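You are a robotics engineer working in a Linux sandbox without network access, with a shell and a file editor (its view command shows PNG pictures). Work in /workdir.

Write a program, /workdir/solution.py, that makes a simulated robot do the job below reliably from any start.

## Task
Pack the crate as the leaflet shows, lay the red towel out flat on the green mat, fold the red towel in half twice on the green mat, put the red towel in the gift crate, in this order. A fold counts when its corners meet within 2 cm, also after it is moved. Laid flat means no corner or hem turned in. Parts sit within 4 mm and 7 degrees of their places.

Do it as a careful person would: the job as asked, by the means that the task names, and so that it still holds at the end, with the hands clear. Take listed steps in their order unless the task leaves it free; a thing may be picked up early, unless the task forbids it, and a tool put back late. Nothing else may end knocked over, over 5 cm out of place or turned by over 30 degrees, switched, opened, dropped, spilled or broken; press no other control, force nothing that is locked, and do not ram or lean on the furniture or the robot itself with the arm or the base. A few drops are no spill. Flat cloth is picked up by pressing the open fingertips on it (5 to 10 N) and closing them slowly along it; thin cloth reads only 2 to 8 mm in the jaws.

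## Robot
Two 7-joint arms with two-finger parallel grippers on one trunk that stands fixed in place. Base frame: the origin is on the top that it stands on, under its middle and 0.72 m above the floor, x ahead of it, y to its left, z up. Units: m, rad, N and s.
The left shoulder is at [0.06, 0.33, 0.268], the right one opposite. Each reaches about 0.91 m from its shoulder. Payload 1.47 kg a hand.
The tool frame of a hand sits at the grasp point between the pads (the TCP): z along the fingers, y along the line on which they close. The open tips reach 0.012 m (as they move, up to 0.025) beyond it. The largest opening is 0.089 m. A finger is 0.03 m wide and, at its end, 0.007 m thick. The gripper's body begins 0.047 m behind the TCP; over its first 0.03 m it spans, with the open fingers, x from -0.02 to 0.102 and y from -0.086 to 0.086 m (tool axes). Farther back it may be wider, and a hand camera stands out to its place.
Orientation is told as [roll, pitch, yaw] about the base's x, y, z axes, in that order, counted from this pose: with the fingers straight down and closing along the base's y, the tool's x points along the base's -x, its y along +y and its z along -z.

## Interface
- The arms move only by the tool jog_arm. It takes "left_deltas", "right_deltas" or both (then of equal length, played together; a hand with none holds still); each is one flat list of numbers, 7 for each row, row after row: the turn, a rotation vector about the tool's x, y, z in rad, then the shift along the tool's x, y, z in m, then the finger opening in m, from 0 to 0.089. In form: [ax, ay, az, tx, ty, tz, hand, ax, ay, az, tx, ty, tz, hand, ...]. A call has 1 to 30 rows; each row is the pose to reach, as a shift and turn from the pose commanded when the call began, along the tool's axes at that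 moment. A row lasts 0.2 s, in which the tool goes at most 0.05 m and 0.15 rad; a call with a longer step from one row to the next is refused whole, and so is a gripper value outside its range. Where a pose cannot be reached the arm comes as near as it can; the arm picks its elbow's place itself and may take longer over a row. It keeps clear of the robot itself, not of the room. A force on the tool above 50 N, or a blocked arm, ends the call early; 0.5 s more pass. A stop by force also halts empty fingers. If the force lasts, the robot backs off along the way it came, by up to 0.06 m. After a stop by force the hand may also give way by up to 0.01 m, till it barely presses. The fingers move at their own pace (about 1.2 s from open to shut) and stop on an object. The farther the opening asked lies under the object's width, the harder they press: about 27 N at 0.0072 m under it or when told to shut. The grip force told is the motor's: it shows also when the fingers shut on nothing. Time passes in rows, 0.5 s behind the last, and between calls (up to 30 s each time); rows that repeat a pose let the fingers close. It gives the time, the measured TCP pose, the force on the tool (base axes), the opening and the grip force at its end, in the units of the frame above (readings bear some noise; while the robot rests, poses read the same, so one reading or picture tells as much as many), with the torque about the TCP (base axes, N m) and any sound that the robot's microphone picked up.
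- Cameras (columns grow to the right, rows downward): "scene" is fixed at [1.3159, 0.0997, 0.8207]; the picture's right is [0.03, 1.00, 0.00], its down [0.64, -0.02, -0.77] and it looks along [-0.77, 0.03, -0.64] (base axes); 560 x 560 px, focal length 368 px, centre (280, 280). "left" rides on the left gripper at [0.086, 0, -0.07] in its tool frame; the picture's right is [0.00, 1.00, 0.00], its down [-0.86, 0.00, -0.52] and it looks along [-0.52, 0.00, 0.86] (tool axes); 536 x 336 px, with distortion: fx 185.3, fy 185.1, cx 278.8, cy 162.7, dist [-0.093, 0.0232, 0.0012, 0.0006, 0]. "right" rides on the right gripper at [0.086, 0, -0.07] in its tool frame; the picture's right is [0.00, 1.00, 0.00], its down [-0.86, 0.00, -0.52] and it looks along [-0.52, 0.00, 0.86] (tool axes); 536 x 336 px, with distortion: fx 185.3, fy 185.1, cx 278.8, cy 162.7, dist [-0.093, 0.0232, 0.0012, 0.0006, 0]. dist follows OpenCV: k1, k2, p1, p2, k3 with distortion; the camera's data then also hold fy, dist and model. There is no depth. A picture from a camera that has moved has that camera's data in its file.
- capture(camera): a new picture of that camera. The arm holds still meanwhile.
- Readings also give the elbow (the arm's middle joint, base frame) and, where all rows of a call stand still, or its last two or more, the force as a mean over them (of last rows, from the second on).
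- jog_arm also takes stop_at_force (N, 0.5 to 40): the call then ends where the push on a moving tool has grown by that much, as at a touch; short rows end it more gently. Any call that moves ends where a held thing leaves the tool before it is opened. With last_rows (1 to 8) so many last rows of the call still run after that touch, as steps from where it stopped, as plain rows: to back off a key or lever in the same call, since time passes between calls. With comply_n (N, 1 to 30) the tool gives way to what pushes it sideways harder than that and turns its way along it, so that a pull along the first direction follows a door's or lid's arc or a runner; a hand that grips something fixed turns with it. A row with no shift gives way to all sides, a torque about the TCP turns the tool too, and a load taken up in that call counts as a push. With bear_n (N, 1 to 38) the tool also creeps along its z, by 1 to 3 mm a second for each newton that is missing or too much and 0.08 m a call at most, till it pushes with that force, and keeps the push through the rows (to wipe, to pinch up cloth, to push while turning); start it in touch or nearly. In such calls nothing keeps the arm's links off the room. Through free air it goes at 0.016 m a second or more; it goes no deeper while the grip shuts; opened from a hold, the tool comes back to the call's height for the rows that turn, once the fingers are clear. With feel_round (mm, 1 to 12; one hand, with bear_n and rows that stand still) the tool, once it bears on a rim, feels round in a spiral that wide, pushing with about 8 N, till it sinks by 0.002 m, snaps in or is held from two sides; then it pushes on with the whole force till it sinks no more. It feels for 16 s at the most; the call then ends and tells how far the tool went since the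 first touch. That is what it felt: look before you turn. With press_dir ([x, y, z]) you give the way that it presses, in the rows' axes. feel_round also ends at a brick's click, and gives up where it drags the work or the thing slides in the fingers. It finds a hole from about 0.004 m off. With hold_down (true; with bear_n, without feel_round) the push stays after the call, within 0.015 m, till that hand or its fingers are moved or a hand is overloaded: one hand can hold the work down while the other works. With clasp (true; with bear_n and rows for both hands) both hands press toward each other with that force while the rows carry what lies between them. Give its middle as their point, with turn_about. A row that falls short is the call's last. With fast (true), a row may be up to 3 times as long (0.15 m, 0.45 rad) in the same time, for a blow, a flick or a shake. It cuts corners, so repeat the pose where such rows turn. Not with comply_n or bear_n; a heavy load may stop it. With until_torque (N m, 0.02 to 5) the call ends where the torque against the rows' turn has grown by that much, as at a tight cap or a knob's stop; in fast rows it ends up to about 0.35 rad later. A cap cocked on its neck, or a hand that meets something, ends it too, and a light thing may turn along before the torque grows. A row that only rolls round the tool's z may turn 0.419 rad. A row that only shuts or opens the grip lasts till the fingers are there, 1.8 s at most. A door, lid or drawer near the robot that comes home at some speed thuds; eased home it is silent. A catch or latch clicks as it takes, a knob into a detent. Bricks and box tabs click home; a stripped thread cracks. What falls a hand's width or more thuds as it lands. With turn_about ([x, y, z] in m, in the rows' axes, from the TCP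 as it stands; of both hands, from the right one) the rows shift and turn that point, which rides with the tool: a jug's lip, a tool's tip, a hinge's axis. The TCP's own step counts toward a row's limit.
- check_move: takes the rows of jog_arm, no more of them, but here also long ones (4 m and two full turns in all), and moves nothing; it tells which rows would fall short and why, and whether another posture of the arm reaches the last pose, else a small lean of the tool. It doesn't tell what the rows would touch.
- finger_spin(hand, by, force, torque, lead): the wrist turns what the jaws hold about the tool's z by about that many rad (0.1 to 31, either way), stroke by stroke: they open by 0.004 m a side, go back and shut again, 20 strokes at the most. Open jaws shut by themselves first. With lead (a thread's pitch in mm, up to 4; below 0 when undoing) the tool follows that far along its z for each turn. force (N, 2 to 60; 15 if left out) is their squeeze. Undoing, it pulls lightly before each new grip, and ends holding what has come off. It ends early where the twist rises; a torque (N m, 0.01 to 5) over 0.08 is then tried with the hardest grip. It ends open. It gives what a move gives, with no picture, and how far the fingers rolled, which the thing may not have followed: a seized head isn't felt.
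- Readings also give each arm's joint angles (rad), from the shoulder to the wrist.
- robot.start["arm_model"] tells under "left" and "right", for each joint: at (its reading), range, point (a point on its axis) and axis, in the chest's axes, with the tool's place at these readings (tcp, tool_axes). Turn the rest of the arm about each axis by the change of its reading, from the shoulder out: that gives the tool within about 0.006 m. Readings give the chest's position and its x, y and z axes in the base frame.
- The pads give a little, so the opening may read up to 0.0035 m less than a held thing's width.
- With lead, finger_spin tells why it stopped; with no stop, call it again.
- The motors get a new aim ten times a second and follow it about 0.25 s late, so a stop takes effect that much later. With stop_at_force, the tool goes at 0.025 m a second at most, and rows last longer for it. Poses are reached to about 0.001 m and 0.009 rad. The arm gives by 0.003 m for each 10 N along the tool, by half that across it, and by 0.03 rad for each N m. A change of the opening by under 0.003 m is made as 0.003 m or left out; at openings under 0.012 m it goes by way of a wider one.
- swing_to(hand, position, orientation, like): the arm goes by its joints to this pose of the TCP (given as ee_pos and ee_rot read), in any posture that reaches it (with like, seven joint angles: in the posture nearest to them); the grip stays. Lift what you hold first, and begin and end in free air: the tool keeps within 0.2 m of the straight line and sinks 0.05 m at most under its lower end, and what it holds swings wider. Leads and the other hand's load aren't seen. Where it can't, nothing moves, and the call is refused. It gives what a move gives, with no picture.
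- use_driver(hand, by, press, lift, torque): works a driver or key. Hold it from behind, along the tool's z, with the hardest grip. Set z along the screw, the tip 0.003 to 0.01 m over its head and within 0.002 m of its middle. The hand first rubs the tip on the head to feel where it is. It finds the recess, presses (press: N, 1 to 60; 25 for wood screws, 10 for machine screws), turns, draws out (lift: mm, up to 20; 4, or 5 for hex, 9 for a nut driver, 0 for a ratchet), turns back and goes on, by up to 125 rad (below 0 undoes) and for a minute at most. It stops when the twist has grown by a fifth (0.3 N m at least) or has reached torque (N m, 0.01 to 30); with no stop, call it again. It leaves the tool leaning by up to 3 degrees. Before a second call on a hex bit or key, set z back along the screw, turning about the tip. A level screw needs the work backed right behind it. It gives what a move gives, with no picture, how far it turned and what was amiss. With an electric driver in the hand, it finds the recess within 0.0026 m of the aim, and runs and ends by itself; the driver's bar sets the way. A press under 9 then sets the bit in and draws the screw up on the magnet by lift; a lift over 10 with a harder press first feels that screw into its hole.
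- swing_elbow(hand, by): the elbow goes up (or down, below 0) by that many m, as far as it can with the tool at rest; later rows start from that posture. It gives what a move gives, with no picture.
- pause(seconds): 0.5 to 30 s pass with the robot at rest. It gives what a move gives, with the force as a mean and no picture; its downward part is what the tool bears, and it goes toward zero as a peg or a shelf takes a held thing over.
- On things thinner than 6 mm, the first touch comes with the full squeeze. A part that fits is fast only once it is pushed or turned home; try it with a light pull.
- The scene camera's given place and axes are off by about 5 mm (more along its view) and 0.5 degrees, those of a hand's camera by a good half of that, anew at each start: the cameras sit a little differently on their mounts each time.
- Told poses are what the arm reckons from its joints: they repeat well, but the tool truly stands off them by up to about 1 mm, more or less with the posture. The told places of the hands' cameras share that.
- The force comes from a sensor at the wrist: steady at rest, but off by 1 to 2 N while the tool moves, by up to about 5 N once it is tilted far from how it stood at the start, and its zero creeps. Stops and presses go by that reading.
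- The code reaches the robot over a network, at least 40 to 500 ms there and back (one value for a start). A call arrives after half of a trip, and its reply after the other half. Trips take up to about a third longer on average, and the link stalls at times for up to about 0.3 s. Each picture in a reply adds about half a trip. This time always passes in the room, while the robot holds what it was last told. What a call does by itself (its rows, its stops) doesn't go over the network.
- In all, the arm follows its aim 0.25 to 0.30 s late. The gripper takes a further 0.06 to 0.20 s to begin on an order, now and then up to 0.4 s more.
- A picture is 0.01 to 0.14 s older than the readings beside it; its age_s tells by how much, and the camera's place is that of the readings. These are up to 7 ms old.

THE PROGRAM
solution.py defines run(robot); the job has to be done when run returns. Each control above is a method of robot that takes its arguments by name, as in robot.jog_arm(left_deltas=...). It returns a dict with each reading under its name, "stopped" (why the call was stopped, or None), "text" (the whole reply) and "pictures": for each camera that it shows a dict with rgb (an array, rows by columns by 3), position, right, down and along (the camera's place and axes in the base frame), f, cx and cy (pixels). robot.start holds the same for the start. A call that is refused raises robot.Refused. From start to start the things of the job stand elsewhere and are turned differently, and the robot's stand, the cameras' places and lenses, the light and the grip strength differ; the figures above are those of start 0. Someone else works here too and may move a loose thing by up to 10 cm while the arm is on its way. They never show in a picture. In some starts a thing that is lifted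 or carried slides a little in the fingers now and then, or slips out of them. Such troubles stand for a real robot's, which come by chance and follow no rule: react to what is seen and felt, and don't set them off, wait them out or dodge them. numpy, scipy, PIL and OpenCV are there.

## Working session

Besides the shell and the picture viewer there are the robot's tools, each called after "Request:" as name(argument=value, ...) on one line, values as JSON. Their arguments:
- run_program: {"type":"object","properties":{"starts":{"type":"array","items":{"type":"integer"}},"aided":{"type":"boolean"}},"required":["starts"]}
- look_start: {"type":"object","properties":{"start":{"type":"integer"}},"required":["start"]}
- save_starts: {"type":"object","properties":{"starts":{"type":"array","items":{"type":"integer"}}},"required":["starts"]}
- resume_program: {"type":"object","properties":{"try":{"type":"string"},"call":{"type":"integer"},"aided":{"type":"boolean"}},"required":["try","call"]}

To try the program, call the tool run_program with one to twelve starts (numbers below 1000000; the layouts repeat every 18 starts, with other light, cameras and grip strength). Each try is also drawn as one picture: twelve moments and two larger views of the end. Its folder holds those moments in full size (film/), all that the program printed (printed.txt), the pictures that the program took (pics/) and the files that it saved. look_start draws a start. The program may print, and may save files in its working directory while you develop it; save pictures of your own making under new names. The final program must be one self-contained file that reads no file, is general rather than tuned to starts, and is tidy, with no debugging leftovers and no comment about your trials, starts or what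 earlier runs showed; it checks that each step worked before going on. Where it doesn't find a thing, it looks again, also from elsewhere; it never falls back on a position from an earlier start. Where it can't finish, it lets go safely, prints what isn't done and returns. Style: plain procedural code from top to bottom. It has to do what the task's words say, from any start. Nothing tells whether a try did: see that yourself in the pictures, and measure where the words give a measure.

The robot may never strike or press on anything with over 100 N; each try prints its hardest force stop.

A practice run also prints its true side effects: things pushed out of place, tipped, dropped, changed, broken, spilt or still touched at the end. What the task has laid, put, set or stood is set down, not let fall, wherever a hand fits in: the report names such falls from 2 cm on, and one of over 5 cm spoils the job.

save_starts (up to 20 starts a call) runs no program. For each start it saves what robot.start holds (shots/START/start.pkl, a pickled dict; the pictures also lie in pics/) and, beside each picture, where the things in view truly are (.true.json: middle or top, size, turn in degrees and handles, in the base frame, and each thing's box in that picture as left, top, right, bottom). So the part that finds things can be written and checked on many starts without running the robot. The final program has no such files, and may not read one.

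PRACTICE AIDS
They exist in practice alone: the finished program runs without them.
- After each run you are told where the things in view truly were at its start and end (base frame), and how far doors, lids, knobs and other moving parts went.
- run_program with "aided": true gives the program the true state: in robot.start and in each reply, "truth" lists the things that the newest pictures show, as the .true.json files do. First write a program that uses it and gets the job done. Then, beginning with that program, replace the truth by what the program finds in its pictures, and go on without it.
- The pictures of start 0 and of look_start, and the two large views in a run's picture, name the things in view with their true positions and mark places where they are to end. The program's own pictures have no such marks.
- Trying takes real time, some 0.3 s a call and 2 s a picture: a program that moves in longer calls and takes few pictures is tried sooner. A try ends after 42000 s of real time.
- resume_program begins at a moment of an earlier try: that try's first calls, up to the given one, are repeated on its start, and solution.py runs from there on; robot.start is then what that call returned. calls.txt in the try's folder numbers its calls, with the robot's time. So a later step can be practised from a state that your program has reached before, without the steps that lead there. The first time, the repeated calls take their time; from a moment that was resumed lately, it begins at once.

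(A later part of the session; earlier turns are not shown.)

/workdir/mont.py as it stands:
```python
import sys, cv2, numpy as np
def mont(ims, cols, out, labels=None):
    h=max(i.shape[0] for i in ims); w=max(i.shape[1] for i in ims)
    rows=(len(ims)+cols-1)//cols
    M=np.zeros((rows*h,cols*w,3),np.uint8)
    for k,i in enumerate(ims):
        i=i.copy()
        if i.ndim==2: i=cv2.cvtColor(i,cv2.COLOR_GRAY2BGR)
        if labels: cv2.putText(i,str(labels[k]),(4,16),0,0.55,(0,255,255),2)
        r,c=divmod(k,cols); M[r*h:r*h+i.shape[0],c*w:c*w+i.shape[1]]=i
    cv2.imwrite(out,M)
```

View /workdir/viz/a.png

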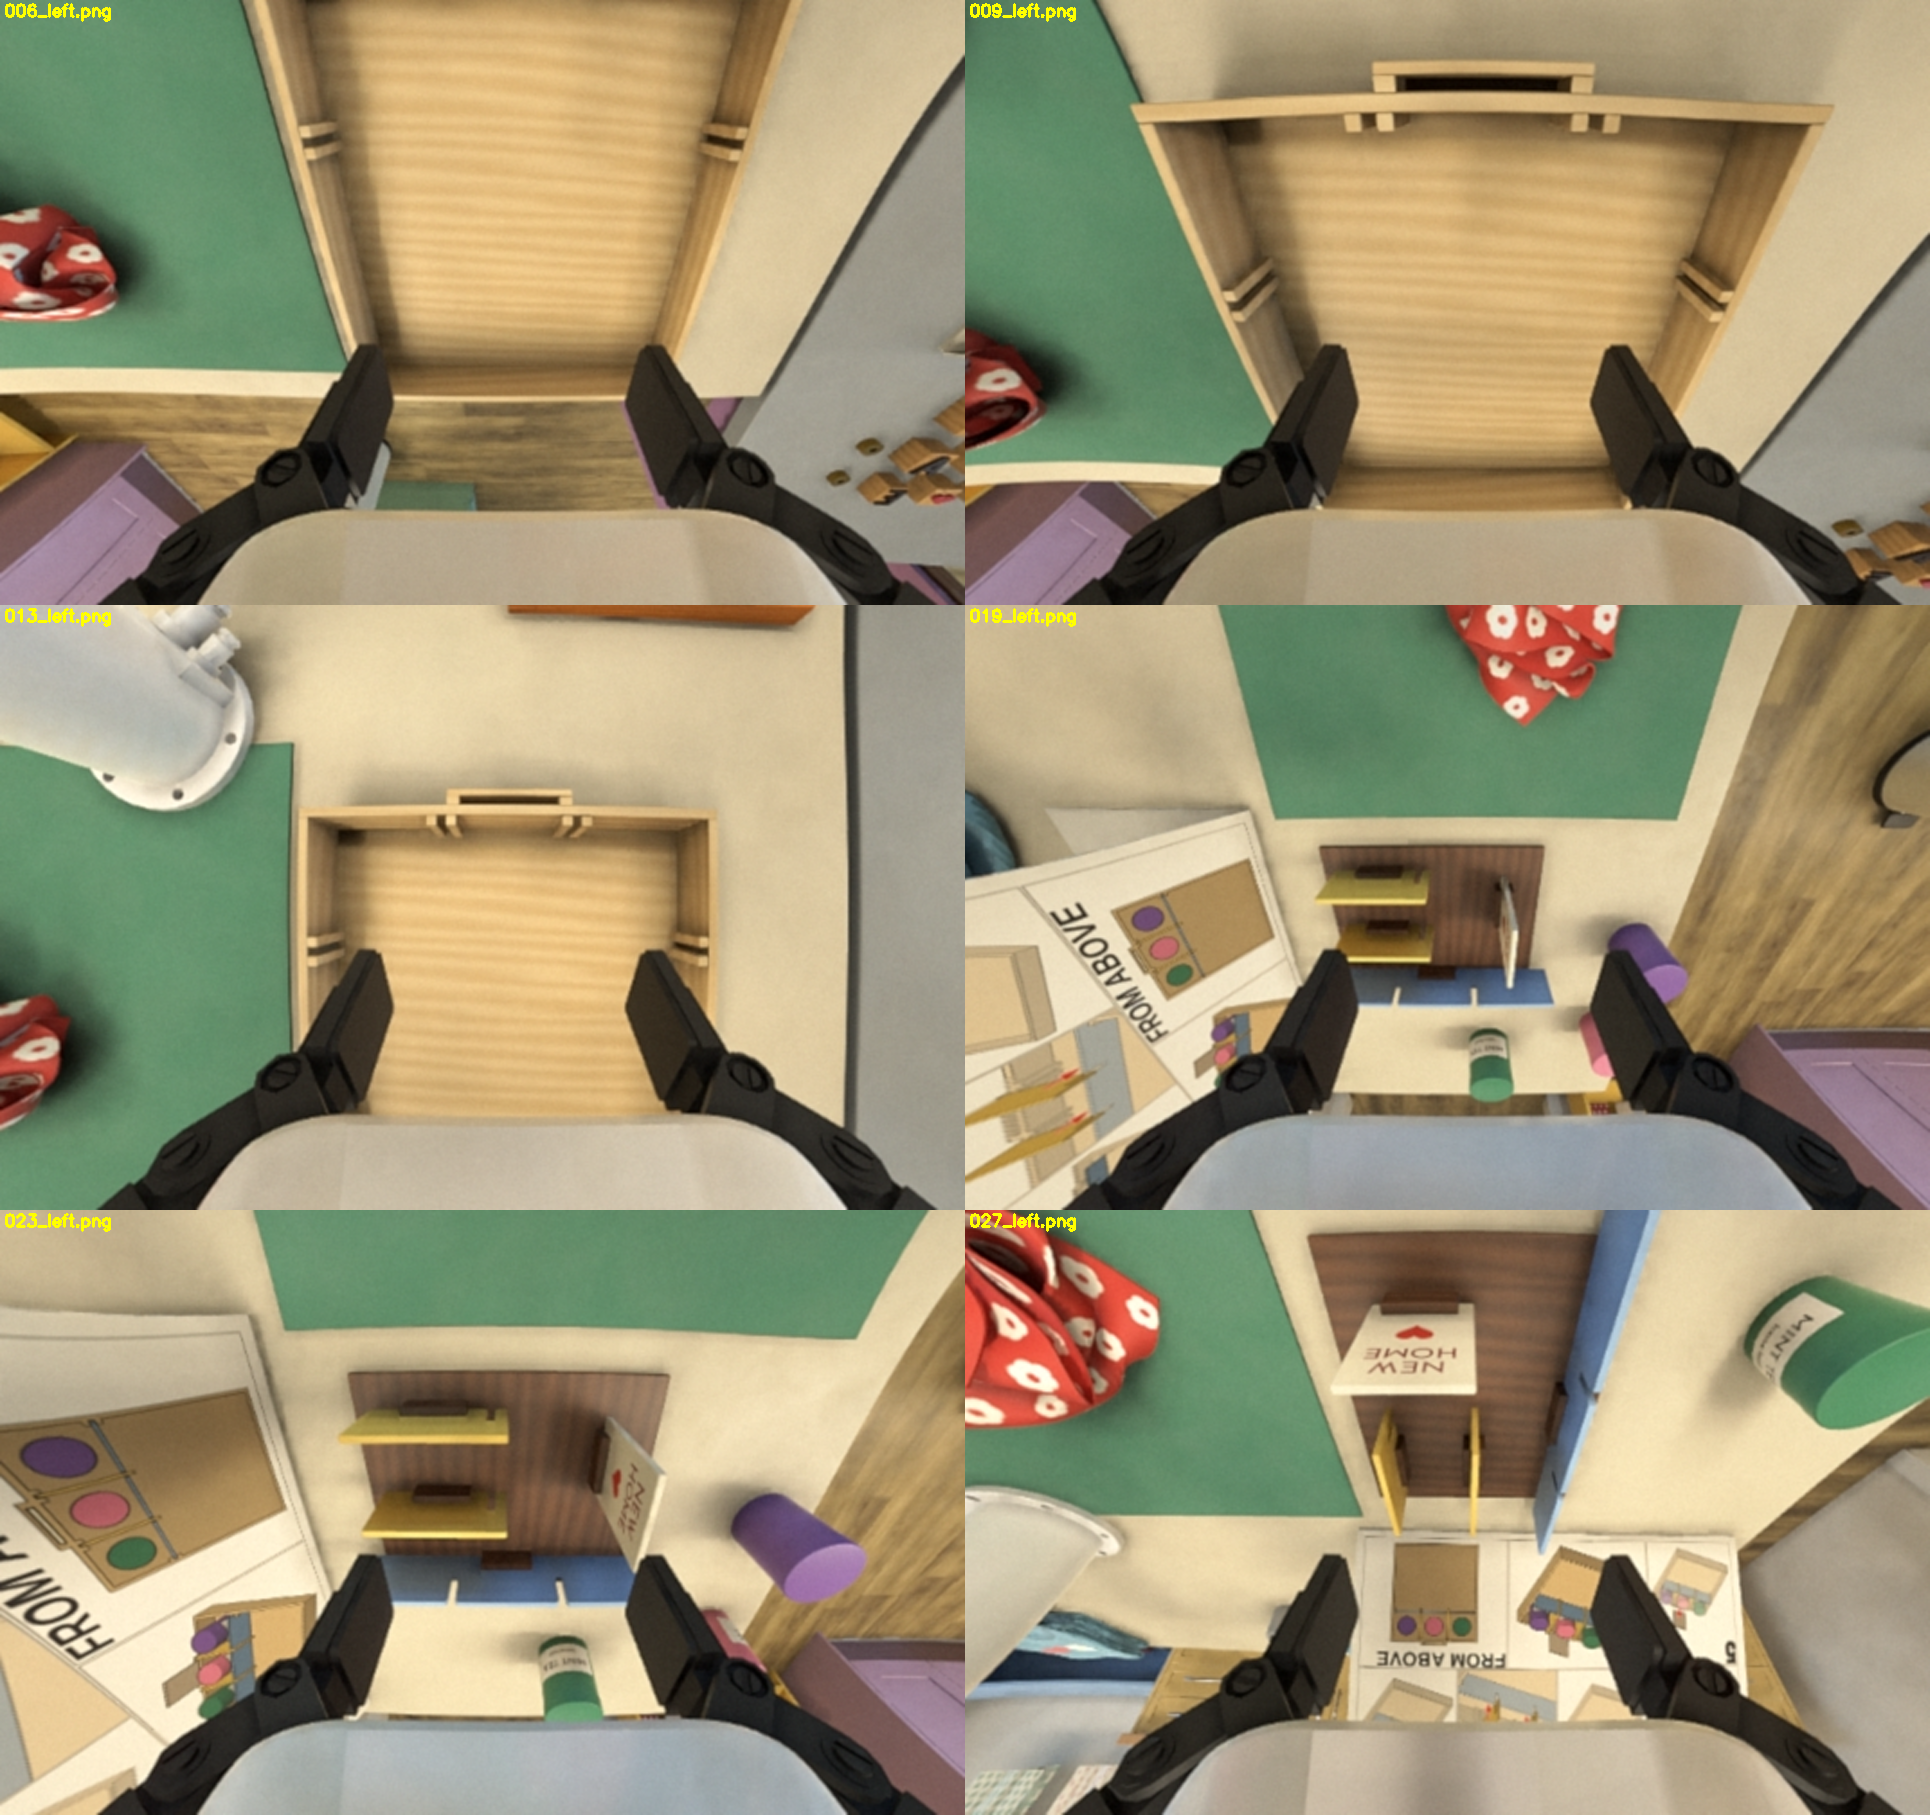

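```bash
cd /workdir && cat > dev/tools.py <<'E'
import json, cv2, numpy as np, sys
sys.path.insert(0,'/workdir')
from mont import mont
def loadpic(png):
    d=json.load(open(png[:-4]+'.json'))
    for k in('position','right','down','along','dist'):
        if k in d: d[k]=np.array(d[k],float)
    d['rgb']=cv2.imread(png)[:,:,::-1].copy()
    return d
def project(pic,P):
    P=np.asarray(P,float)-pic['position']
    z=P@pic['along']; zz=np.where(z>1e-3,z,np.nan)
    x=P@pic['right']/zz; y=P@pic['down']/zz
    if pic.get('dist') is not None:
        k1,k2,p1,p2,k3=pic['dist']; r=x*x+y*y
        g=1+r*(k1+r*(k2+r*k3))
        x,y=x*g+2*p1*x*y+p2*(r+2*x*x),y*g+p1*(r+2*y*y)+2*p2*x*y
    return np.stack([pic['cx']+pic['f']*x,pic['cy']+pic.get('fy',pic['f'])*y],-1)
def ortho(pic,o,a,b,ra,rb,res,grid=0.01):
    A=np.arange(ra[0],ra[1],res); B=np.arange(rb[0],rb[1],res)
    P=np.asarray(o)+A[None,:,None]*np.asarray(a)+B[:,None,None]*np.asarray(b)
    uv=np.nan_to_num(project(pic,P),nan=-9).astype(np.float32)
    im=cv2.remap(pic['rgb'][:,:,::-1].copy(),uv[...,0],uv[...,1],cv2.INTER_CUBIC)
    if grid:
        for g in np.arange(np.ceil(ra[0]/grid)*grid,ra[1],grid):
            x=int(round((g-ra[0])/res)); cv2.line(im,(x,0),(x,10),(255,0,0),1); cv2.putText(im,'%d'%round(g*1000),(x-10,22),0,0.35,(255,0,0))
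            for h in np.arange(np.ceil(rb[0]/grid)*grid,rb[1],grid):
                y=int(round((h-rb[0])/res)); cv2.circle(im,(x,y),1,(255,0,0),-1)
        for g in np.arange(np.ceil(rb[0]/grid)*grid,rb[1],grid):
            y=int(round((g-rb[0])/res)); cv2.line(im,(0,y),(10,y),(255,0,0),1); cv2.putText(im,'%d'%round(g*1000),(12,y+4),0,0.35,(255,0,0))
    return im
E
python3 -c "
from dev.tools import *
s=np.sqrt(.5); u=np.array([-s,s,0]); v=np.array([s,s,0])
c=np.array([0.064,0.686,0])-0.045*v
ims=[]
for n in ['009','013']:
    p=loadpic(f'runs/003_start0/pics/{n}_left.png')
    ims.append(ortho(p,c+[0,0,0.042],u,v,(-.135,.135),(-.17,-0.02),0.0002))
mont(ims,1,'viz/a.png')
"
```

```text
(no output)
```

View /workdir/viz/a.png

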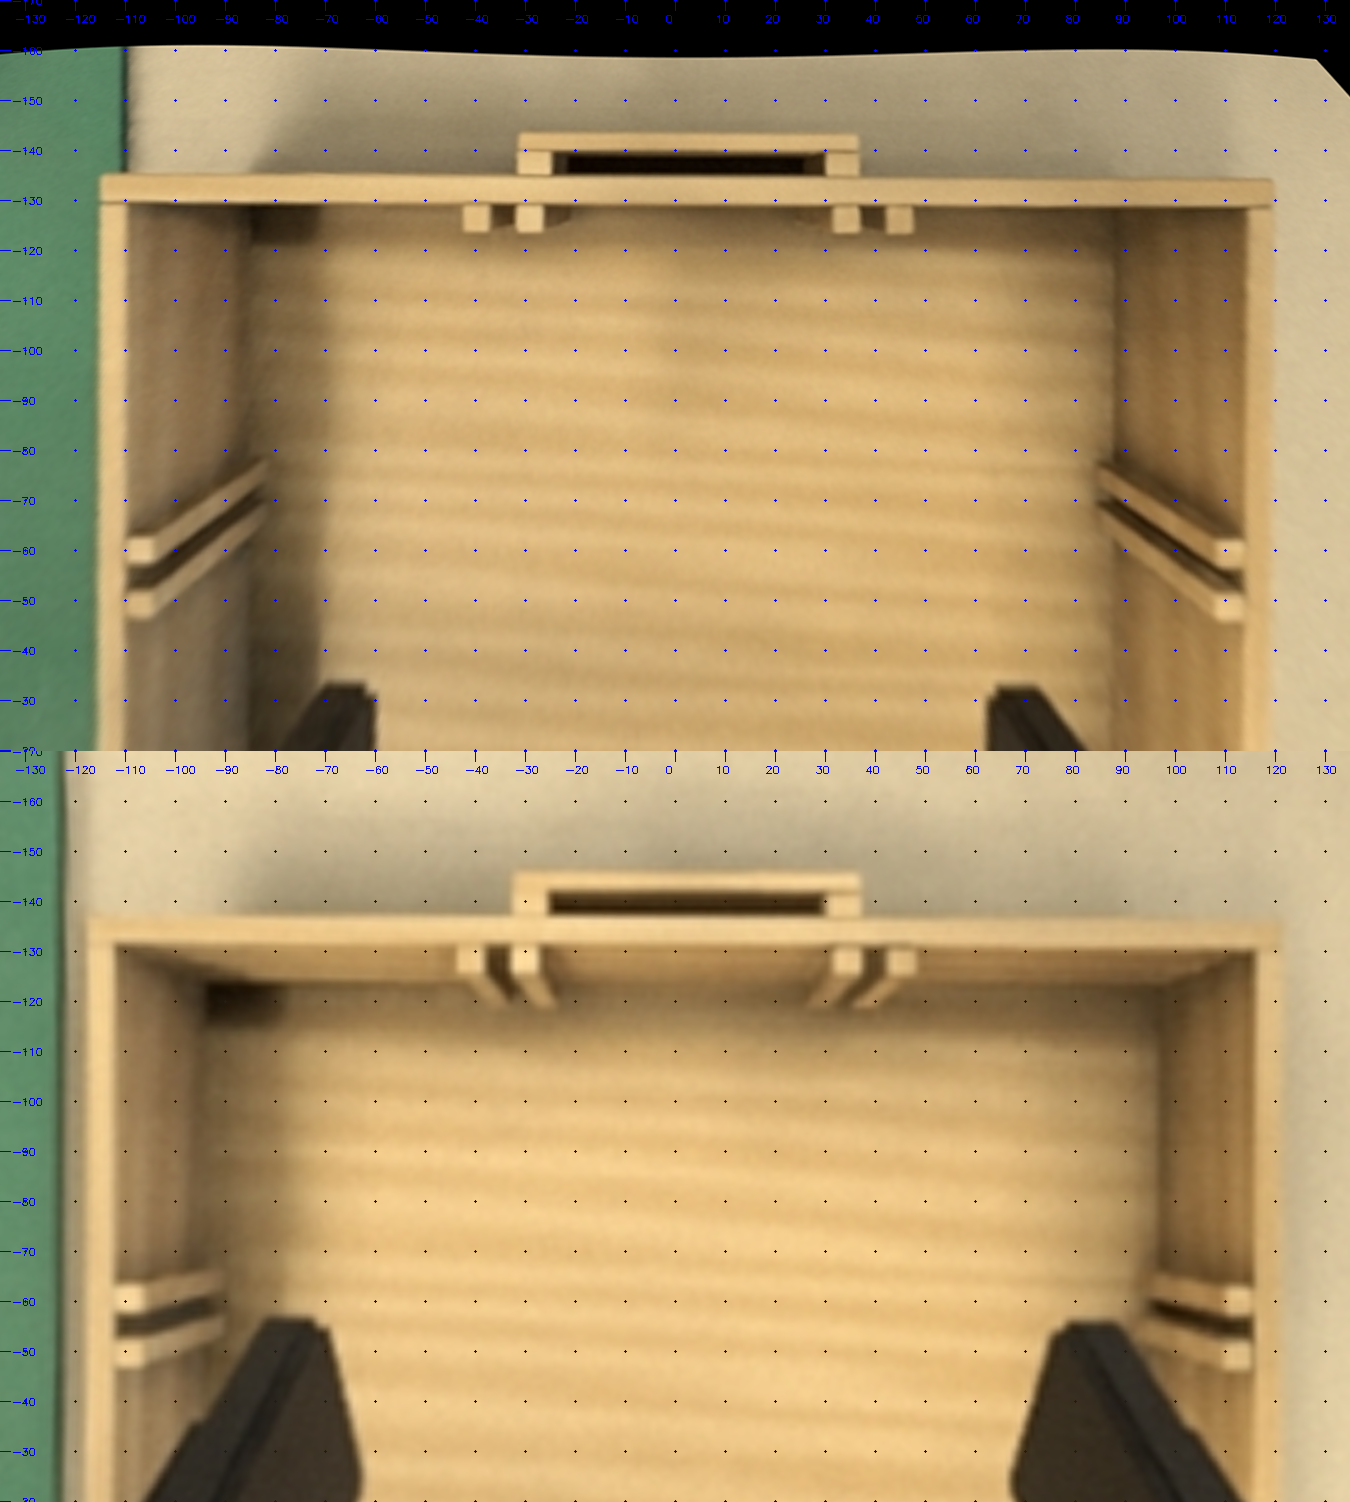

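```bash
cd /workdir && cat > dev/x.py <<'E'
import numpy as np, time, json
from scipy.spatial.transform import Rotation as Rot
np.set_printoptions(precision=4,suppress=True,linewidth=160)
R0=np.diag([-1.,1,-1]); UP=np.array([0,0,1.])
S={}
SH={'left':np.array([.06,.33,.268]),'right':np.array([.06,-.33,.268])}
def init(robot):
    S['robot']=robot; S['r']=robot.start; S['w']={h:min(0.089,robot.start[h+'_gripper_width']) if robot.start[h+'_grip_force']<3 else 0.0 for h in('left','right')}
    S['truth']=robot.start.get('truth')
def rot(yaw,pitch=0,roll=0):
    "yaw, then pitch (+: camera looks more straight down), roll about own axes"
    return Rot.from_euler('xyz',[roll,pitch,yaw]).as_matrix()@R0
def rotd(yaw,pitch=0,roll=0): return rot(*np.radians([yaw,pitch,roll]))
def pose(h):
    r=S['r']; return np.array(r[h+'_ee_pos']),Rot.from_euler('xyz',r[h+'_ee_rot']).as_matrix()@R0
def rows_to(a,b,v=0.04,w=0.13,n=None):
    d=np.array(b[0])-a[0]; t=Rot.from_matrix(a[1].T@b[1]).as_rotvec()
    n=n or int(max(np.linalg.norm(d)/v,np.linalg.norm(t)/w))+1
    return [(a[0]+d*k/n,a[1]@Rot.from_rotvec(t*k/n).as_matrix()) for k in range(1,n+1)]
def send(paths,**kw):
    n=max(len(p) for p in paths.values())
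    for i in range(0,n,30):
        args={}
        for h,path in paths.items():
            path=path+[path[-1]]*(n-len(path))
            p0,Rc=pose(h); out=[]
            for row in path[i:i+30]:
                w=row[2] if len(row)>2 else S['w'][h]
                out+=list(Rot.from_matrix(Rc.T@row[1]).as_rotvec())+list(Rc.T@(row[0]-p0))+[w]
                S['w'][h]=w
            args[h+'_deltas']=[float(x) for x in out]
        t=time.time()
        r=S['robot'].jog_arm(**args,**kw); S['r']=r
        extra=[l for l in r['text'].split('\n') if not l.startswith(('time_s','left_','right_','chest','left joints','right joints'))]
        for h in paths:
            print(f"t={r['time_s']} ({time.time()-t:.1f}) {h} p={r[h+'_ee_pos']} rot={r[h+'_ee_rot']} F={r[h+'_force']} w={r[h+'_gripper_width']} g={r[h+'_grip_force']} q={r[h+'_joint angles']}",extra or '')
        if r['stopped']: break
    return r
def path(h,*wps,v=0.04,w=0.13):
    cur=pose(h); out=[]
    for p,R in wps:
        nxt=(np.array(p,float),cur[1] if R is None else R); out+=rows_to(cur,nxt,v,w); cur=nxt
    return out
def move(h,p,R=None,v=0.04,width=None,**kw):
    if width is not None: S['w'][h]=width
    return send({h:path(h,(p,R),v=v)},**kw)
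def move2(pl,Rl,pr,Rr,v=0.04,**kw):
    a=path('left',(pl,Rl),v=v); b=path('right',(pr,Rr),v=v); n=max(len(a),len(b))
    return send({'left':rows_to(pose('left'),a[-1],n=n),'right':rows_to(pose('right'),b[-1],n=n)},**kw)
def grip(h,w,n=1,**kw):
    p,R=pose(h); w0=S['r'][h+'_gripper_width']
    return send({h:[(p,R,w0+(w-w0)*k/n if k<n else w) for k in range(1,n+1)]},**kw)
def swing(h,p,R,like=None):
    kw={'like':[float(x) for x in like]} if like is not None else {}
    r=S['robot'].swing_to(hand=h,position=[float(x) for x in p],orientation=[float(x) for x in Rot.from_matrix(R@R0).as_euler('xyz')],**kw); S['r']=r
    print(f"swing t={r['time_s']} {h} p={r[h+'_ee_pos']} rot={r[h+'_ee_rot']} q={r[h+'_joint angles']}",r['stopped'])
def cap(c):
    r=S['robot'].capture(camera=c)
    if 'truth' in r: S['truth']=r['truth']
    return r['pictures'][c]
def thing(name):
    return [t for t in S['truth'] if t['name']==name]
def towel(c='scene'):
    cap(c); t=thing('red towel')
    if t: print('TOWEL',{k:v for k,v in t[0].items() if k!='name'}); return t[0]
E
cat > solution.py <<'E'
import sys; sys.path.insert(0,'/workdir')
from dev.x import *
def run(robot):
    init(robot)
    t=towel()
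    c=np.array(t['centre'])
    move('left',[c[0],c[1],0.13],rotd(-45,15)); cap('left')
    move('left',[c[0],c[1],0.13],rotd(-135,15)); cap('left')
    move('left',[c[0],c[1],0.13],rotd(-225,15)); cap('left')
    k=np.array(t['own_corners'][2])
    move('left',[k[0],k[1],0.13],rotd(-135),width=0.05)
    move('left',[k[0],k[1],k[2]-0.012],v=0.02); cap('left')
    grip('left',0.0); cap('left')
    move('left',[0.4,0.27,0.2]);towel()
    move('left',[0.4,0.27,0.35]);towel()
    move('left',[0.4,0.27,0.5]);towel(); cap('left')
    move('right',[0.45,-0.3,0.42],rotd(60))
    move('right',[0.42,0.0,0.35],rotd(90,-50)); cap('right'); towel()
E
```

```text
(no output)
```

Request:
run_program(starts=[0], aided=true)

```text
start 0: the program ran to its end; ended at 40 s after 23 calls; force stops 0; side effects: gc towel is still touched; picture: runs/004_start0/film.png
truly, at the start (base frame, m): long divider middle [0.544, 0.057, 0.031], turned -135.0 degrees; short divider middle [0.47, 0.067, 0.031], turned -135.0 degrees; short divider middle [0.428, 0.11, 0.031], turned -135.0 degrees; greeting board middle [0.527, 0.166, 0.049], turned 135.0 degrees; tea tin middle [0.68, 0.007, 0.035], turned -120.0 degrees; candle tin middle [0.754, 0.131, 0.031], turned 161.0 degrees; cocoa tin middle [0.668, 0.228, 0.033], turned 122.0 degrees; red towel middle [0.336, 0.376, 0.029], its own corners [[0.353, 0.35, 0.004], [0.265, 0.429, 0.004], [0.355, 0.317, 0.061], [0.426, 0.28, 0.004]], 21% lying open; green mat top [0.29, 0.368, 0.003], turned 135.0 degrees; gift crate top [0.064, 0.686, 0.005], turned 135.0 degrees; gift crate leaflet middle [0.383, -0.143, 0.133], turned 133.0 degrees
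truly, at the end (base frame, m): long divider middle [0.544, 0.057, 0.031], turned -135.0 degrees; short divider middle [0.47, 0.067, 0.031], turned -135.0 degrees; short divider middle [0.428, 0.11, 0.031], turned -135.0 degrees; greeting board middle [0.527, 0.166, 0.049], turned 135.0 degrees; tea tin middle [0.68, 0.007, 0.035], turned -120.0 degrees; candle tin middle [0.754, 0.131, 0.031], turned 161.0 degrees; cocoa tin middle [0.668, 0.228, 0.033], turned 122.0 degrees; red towel middle [0.406, 0.277, 0.335], its own corners [[0.345, 0.256, 0.162], [0.391, 0.32, 0.22], [0.401, 0.271, 0.485], [0.442, 0.304, 0.307]], 10% lying open; green mat top [0.29, 0.368, 0.003], turned 135.0 degrees; gift crate top [0.064, 0.686, 0.005], turned 135.0 degrees; gift crate leaflet middle [0.383, -0.143, 0.133], turned 133.0 degrees
] w=0.0888 g=0.0 q=[0.173, -0.73, -0.572, 2.95, -0.202, 0.719, -0.942] 
t=15.7 (2.3) left p=[0.3545, 0.3169, 0.1301] rot=[-0.005, -0.002, -2.353] F=[-0.1, 0.0, -0.2] w=0.0499 g=0.1 q=[-0.061, -0.464, 0.113, 2.78, 0.065, 0.829, 0.784] 
t=17.6 (2.9) left p=[0.3556, 0.317, 0.049] rot=[-0.005, -0.002, -2.355] F=[0.1, 0.3, 0.9] w=0.0499 g=0.0 q=[-0.075, -0.192, 0.131, 2.859, 0.051, 0.48, 0.796] 
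t=24.3 (18.3) left p=[0.3556, 0.317, 0.049] rot=[-0.005, -0.002, -2.355] F=[0.0, 0.1, 0.2] w=0.0037 g=3.1 q=[-0.075, -0.194, 0.131, 2.859, 0.049, 0.478, 0.798] 
t=26.8 (6.3) left p=[0.3995, 0.2697, 0.2003] rot=[-0.005, 0.0, -2.356] F=[0.1, 0.0, -0.1] w=0.0037 g=2.7 q=[-0.021, -0.398, 0.185, 2.506, 0.08, 1.031, 0.894] 
TOWEL {'centre': [0.366, 0.317, 0.07], 'corners': [[0.282, 0.397, 0.018], [0.366, 0.234, 0.055], [0.466, 0.267, 0.161], [0.326, 0.452, 0.029]], 'top_z': 0.19, 'own_corners': [[0.354, 0.352, 0.004], [0.326, 0.452, 0.029], [0.401, 0.272, 0.185], [0.444, 0.241, 0.014]], 'lies_open': 0.22}
t=29.3 (5.0) left p=[0.3999, 0.2714, 0.3501] rot=[-0.004, 0.0, -2.355] F=[-0.2, 0.0, -0.2] w=0.0037 g=2.9 q=[-0.031, -0.452, 0.155, 2.119, 0.066, 1.475, 0.89] 
TOWEL {'centre': [0.409, 0.275, 0.186], 'corners': [[0.393, 0.318, 0.102], [0.347, 0.253, 0.022], [0.409, 0.198, 0.101], [0.471, 0.302, 0.288]], 'top_z': 0.341, 'own_corners': [[0.357, 0.245, 0.011], [0.394, 0.316, 0.069], [0.401, 0.273, 0.335], [0.444, 0.302, 0.158]], 'lies_open': 0.1}
t=31.8 (4.2) left p=[0.4004, 0.2693, 0.5001] rot=[-0.005, -0.002, -2.355] F=[-0.2, 0.4, -0.3] w=0.0037 g=2.6 q=[-0.042, -0.279, 0.161, 1.518, 0.045, 1.902, 0.915] 
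TOWEL {'centre': [0.405, 0.278, 0.335], 'corners': [[0.436, 0.335, 0.216], [0.335, 0.272, 0.174], [0.389, 0.204, 0.248], [0.474, 0.285, 0.489]], 'top_z': 0.491, 'own_corners': [[0.341, 0.261, 0.163], [0.391, 0.325, 0.22], [0.401, 0.271, 0.485], [0.442, 0.306, 0.308]], 'lies_open': 0.11}
t=35.7 (4.5) right p=[0.4501, -0.2999, 0.4201] rot=[0.0, 0.005, 1.045] F=[0.2, 0.1, 0.3] w=0.0888 g=0.1 q=[-0.607, -0.298, 0.546, 1.74, 0.148, 1.658, 2.028] 
t=38.3 (5.0) right p=[0.42, -0.0, 0.3509] rot=[0.0, -0.876, 1.573] F=[1.1, 1.1, 0.7] w=0.0888 g=0.0 q=[-0.229, -0.337, 0.585, 2.204, 1.14, 1.157, 1.459] 
TOWEL {'centre': [0.406, 0.277, 0.335], 'corners': [[0.436, 0.332, 0.216], [0.339, 0.267, 0.173], [0.394, 0.202, 0.248], [0.474, 0.284, 0.488]], 'top_z': 0.491, 'own_corners': [[0.344, 0.256, 0.162], [0.391, 0.319, 0.22], [0.401, 0.271, 0.485], [0.442, 0.304, 0.307]], 'lies_open': 0.1}
```

```bash
cd /workdir && cat > show.py <<'E'
import sys,glob,cv2,os
from mont import mont
# show.py run cam scale cols [first last]
run,cam=sys.argv[1],sys.argv[2]; sc=float(sys.argv[3]); cols=int(sys.argv[4])
d=glob.glob(f'runs/{run}*')[0]
f=sorted(x for x in glob.glob(d+'/pics/*.png') if any(c in os.path.basename(x) for c in cam.split(',')))
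if len(sys.argv)>5: f=f[int(sys.argv[5]):(int(sys.argv[6]) if len(sys.argv)>6 else None)]
mont([cv2.resize(cv2.imread(x),None,fx=sc,fy=sc,interpolation=cv2.INTER_CUBIC if sc>1 else cv2.INTER_AREA) for x in f],cols,'viz/a.png',[os.path.basename(x)[:-4] for x in f]); print(len(f))
E
python3 show.py 004 left,right 1.5 2 2
```

```text
7
```

View /workdir/viz/a.png

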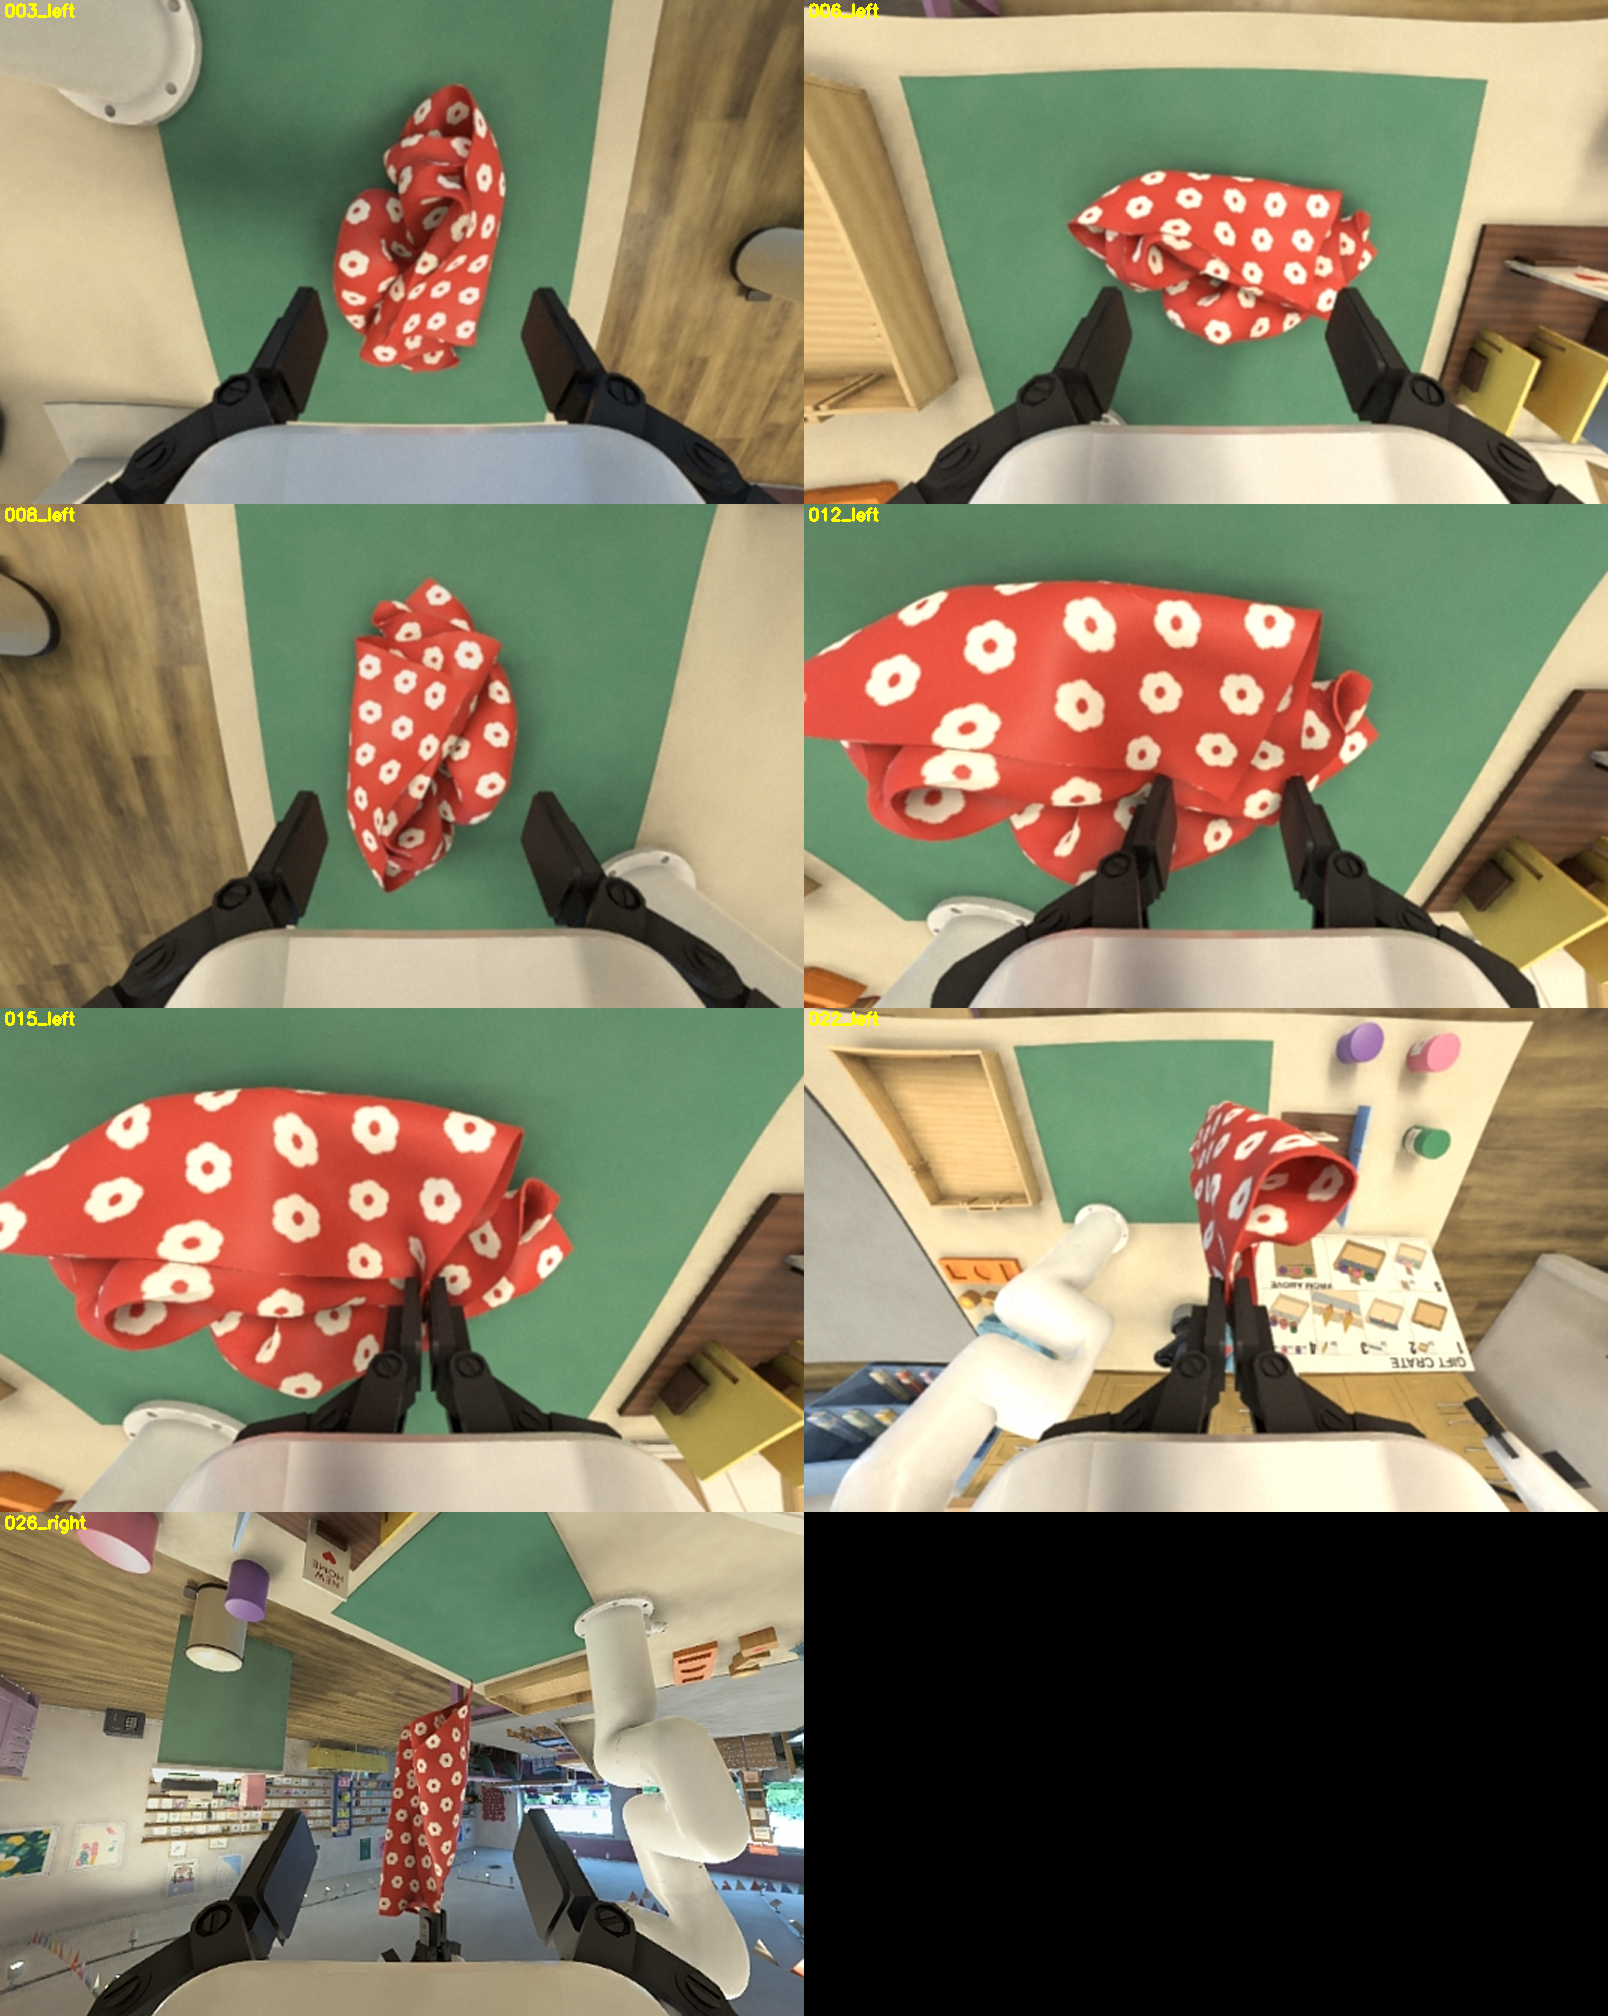

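```bash
cd /workdir && cat runs/004_start0/calls.txt | tr '\n' ';' ; cat >> dev/x.py <<'E'
s_=np.sqrt(.5); U=np.array([-s_,s_,0]); V=np.array([s_,s_,0]); MAT=np.array([0.29,0.368,0.003])
def M(u,v,z=0.): return MAT+u*U+v*V+z*UP
def toM(p): d=np.array(p)-MAT; return np.array([d@U,d@V,d[2]])
def look(z=0.17):
    move('left',M(0,0.0,z+0.03),rotd(-135,20),width=0.089); t=towel('left')
    print('corners uvz',np.array([toM(c) for c in t['own_corners']]).round(3).tolist(),t['lies_open']); return t
def pinch(h,p,R,w=0.05,f=7,n=10):
    p=np.array(p)
    move(h,[p[0],p[1],0.09],R,width=w)
    move(h,[p[0],p[1],0.035],R)
    q,R=pose(h)
    send({h:[(q,R,w)]*8+[(q,R,w*(1-k/n)) for k in range(1,n+1)]},bear_n=f)
E
cat > solution.py <<'E'
import sys; sys.path.insert(0,'/workdir')
from dev.x import *
def run(robot):
    init(robot); S['w']['left']=0
    R=rotd(-135)
    move('left',M(-0.17,0.0,0.37),R); towel('left')
    move('left',M(-0.17,0.0,0.33),R,v=0.02)
    move('left',M(0.15,0.02,0.04),R,v=0.025); towel('left')
    grip('left',0.05)
    move('left',M(0.15,0.02,0.1),R)
    look()
E
```

```text
1 0.2 s capture;2 2.9 s jog_arm;3 3.3 s capture;4 7.5 s jog_arm;5 7.9 s capture;6 11.6 s jog_arm;7 12.0 s capture;8 15.7 s jog_arm;9 17.6 s jog_arm;10 18.1 s capture;11 24.3 s jog_arm;12 24.7 s capture;13 26.8 s jog_arm;14 27.4 s capture;15 29.3 s jog_arm;16 29.8 s capture;17 31.8 s jog_arm;18 32.1 s capture;19 32.8 s capture;20 35.7 s jog_arm;21 38.3 s jog_arm;22 38.7 s capture;23 39.2 s capture;
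```

Request:
resume_program(try="004_start0", call=18, aided=true)

```text
start 0: the program ran to its end; ended at 47 s after 9 calls; force stops 0; side effects: none; picture: runs/005_start0/film.png
truly, at the start (base frame, m): long divider middle [0.544, 0.057, 0.031], turned -135.0 degrees; short divider middle [0.47, 0.067, 0.031], turned -135.0 degrees; short divider middle [0.428, 0.11, 0.031], turned -135.0 degrees; greeting board middle [0.527, 0.166, 0.049], turned 135.0 degrees; tea tin middle [0.68, 0.007, 0.035], turned -120.0 degrees; candle tin middle [0.754, 0.131, 0.031], turned 161.0 degrees; cocoa tin middle [0.668, 0.228, 0.033], turned 122.0 degrees; red towel middle [0.336, 0.376, 0.029], its own corners [[0.353, 0.35, 0.004], [0.265, 0.429, 0.004], [0.355, 0.317, 0.061], [0.426, 0.28, 0.004]], 21% lying open; green mat top [0.29, 0.368, 0.003], turned 135.0 degrees; gift crate top [0.064, 0.686, 0.005], turned 135.0 degrees; gift crate leaflet middle [0.383, -0.143, 0.133], turned 133.0 degrees
truly, at the end (base frame, m): long divider middle [0.544, 0.057, 0.031], turned -135.0 degrees; short divider middle [0.47, 0.067, 0.031], turned -135.0 degrees; short divider middle [0.428, 0.11, 0.031], turned -135.0 degrees; greeting board middle [0.527, 0.166, 0.049], turned 135.0 degrees; tea tin middle [0.68, 0.007, 0.035], turned -120.0 degrees; candle tin middle [0.754, 0.131, 0.031], turned 161.0 degrees; cocoa tin middle [0.668, 0.228, 0.033], turned 122.0 degrees; red towel middle [0.287, 0.395, 0.01], its own corners [[0.342, 0.269, 0.004], [0.375, 0.336, 0.004], [0.191, 0.513, 0.004], [0.331, 0.377, 0.013]], 41% lying open; green mat top [0.29, 0.368, 0.003], turned 135.0 degrees; gift crate top [0.064, 0.686, 0.005], turned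 135.0 degrees; gift crate leaflet middle [0.383, -0.143, 0.133], turned 133.0 degrees; gift crate middle [0.032, 0.654, 0.021], turned 135.0 degrees
t=34.1 (5.3) left p=[0.4103, 0.2481, 0.3726] rot=[-0.003, 0.002, -2.355] F=[-0.3, 0.1, 0.1] w=0.0037 g=3.2 q=[-0.021, -0.394, 0.195, 2.005, 0.072, 1.527, 0.944] 
TOWEL {'centre': [0.416, 0.256, 0.208], 'corners': [[0.445, 0.312, 0.088], [0.349, 0.245, 0.045], [0.404, 0.181, 0.121], [0.484, 0.263, 0.361]], 'top_z': 0.364, 'own_corners': [[0.355, 0.235, 0.034], [0.4, 0.299, 0.092], [0.412, 0.25, 0.357], [0.452, 0.283, 0.18]], 'lies_open': 0.1}
t=36.1 (3.8) left p=[0.4103, 0.2469, 0.3331] rot=[0.005, -0.003, -2.354] F=[0.2, -0.1, -0.2] w=0.0037 g=2.6 q=[-0.017, -0.414, 0.197, 2.135, 0.086, 1.412, 0.937] 
t=40.7 (13.9) left p=[0.1997, 0.4895, 0.0437] rot=[0.005, -0.002, -2.363] F=[0.8, -1.4, 2.4] w=0.0048 g=6.2 q=[-0.579, -0.557, -0.44, 3.131, -0.422, 0.567, 0.182] 
TOWEL {'centre': [0.287, 0.394, 0.012], 'corners': [[0.191, 0.483, 0.013], [0.345, 0.253, 0.018], [0.424, 0.362, 0.017], [0.231, 0.548, 0.034]], 'top_z': 0.052, 'own_corners': [[0.342, 0.269, 0.004], [0.375, 0.336, 0.004], [0.201, 0.493, 0.028], [0.33, 0.377, 0.012]], 'lies_open': 0.39}
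t=43.4 (7.5) left p=[0.1995, 0.4891, 0.043] rot=[0.0, 0.003, -2.363] F=[0.1, 0.1, 0.5] w=0.0504 g=0.0 q=[-0.586, -0.557, -0.433, 3.136, -0.431, 0.559, 0.19] 
t=44.7 (2.8) left p=[0.1978, 0.4884, 0.1024] rot=[0.0, 0.004, -2.354] F=[-0.1, 0.1, 0.3] w=0.0504 g=0.1 q=[-0.576, -0.873, -0.37, 3.075, -0.353, 0.932, 0.183] 
t=46.7 (1.4) left p=[0.2905, 0.3687, 0.2035] rot=[-0.005, 0.346, -2.355] F=[0.0, -0.1, 0.1] w=0.0888 g=0.0 q=[-0.161, -1.21, 0.218, 3.002, -0.033, 1.084, 0.744] 
TOWEL {'centre': [0.287, 0.395, 0.01], 'corners': [[0.191, 0.513, 0.004], [0.345, 0.253, 0.018], [0.424, 0.362, 0.016], [0.248, 0.57, 0.006]], 'top_z': 0.031, 'own_corners': [[0.342, 0.269, 0.004], [0.375, 0.336, 0.004], [0.191, 0.513, 0.004], [0.331, 0.377, 0.013]], 'lies_open': 0.41}
corners uvz [[-0.107, -0.033, 0.001], [-0.083, 0.037, 0.001], [0.173, 0.033, 0.001], [-0.023, 0.035, 0.01]] 0.41
```

```bash
cd /workdir && ls runs/005_start0/pics; python3 show.py 005 left 1.3 2 -3
```

```text
023_scene.json
023_scene.png
025_left.json
025_left.png
029_left.json
029_left.png
034_left.json
034_left.png
3
```

View /workdir/viz/a.png

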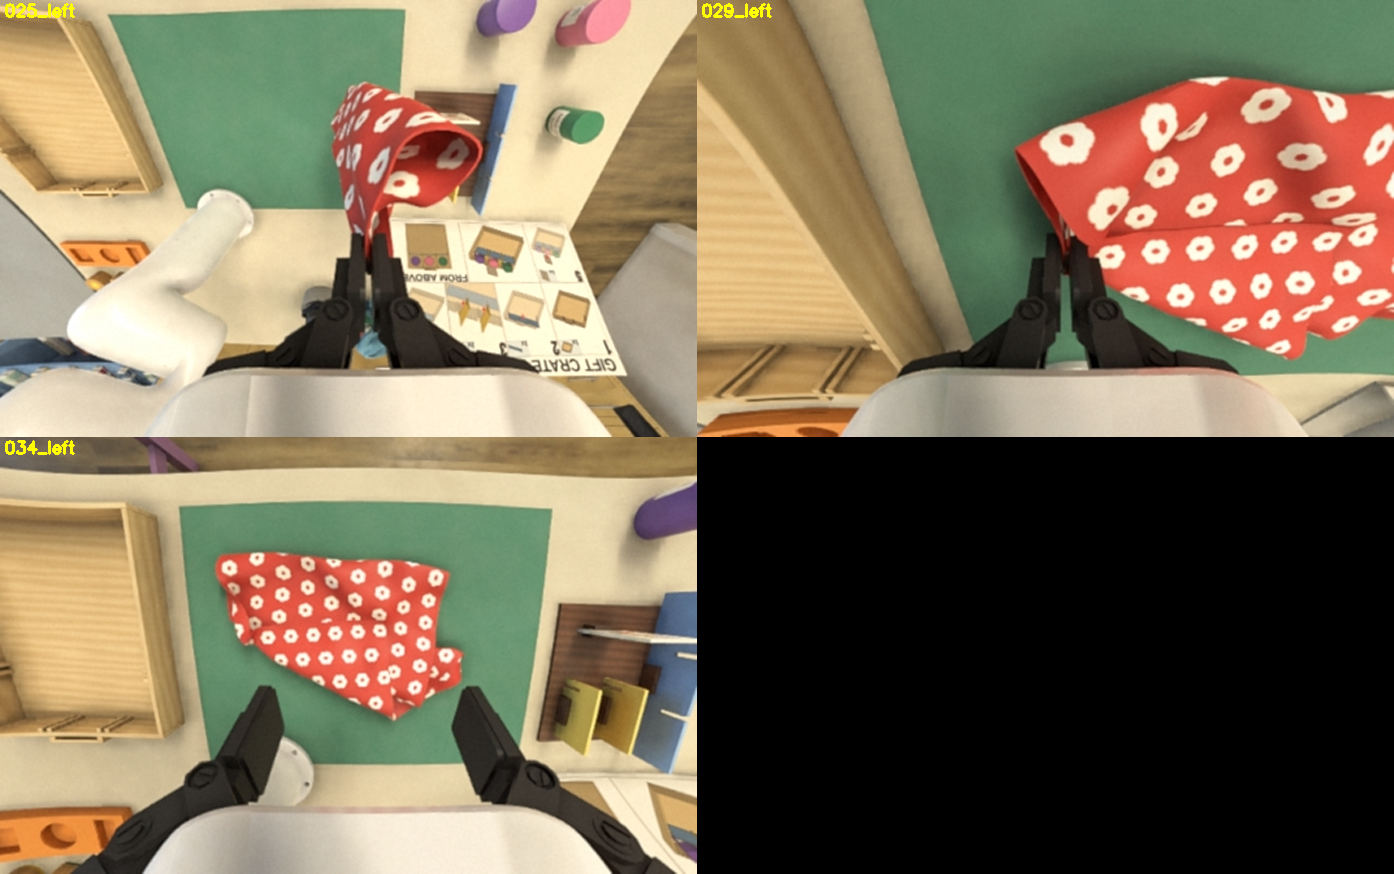

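```bash
cd /workdir && cat > solution.py <<'E'
import sys; sys.path.insert(0,'/workdir')
from dev.x import *
def run(robot):
    init(robot)
    t=towel('left'); k=np.array(t['own_corners'][0])
    pinch('left',k+0.012*U+0.005*V,rotd(-135+45),w=0.04); cap('left')
    p,R=pose('left')
    move('left',p+[0,0,0.1]); towel('left')
    move('left',[0.40,0.27,0.50]); towel('left')
    move('right',[0.45,-0.3,0.42],rotd(60))
    move('right',[0.42,0.05,0.33],rotd(90,-60)); towel('right')
    for y in (-135,-180,-225,-270):
        move('left',[0.40,0.27,0.50],rotd(y)); towel('right')
E
```

```text
(no output)
```

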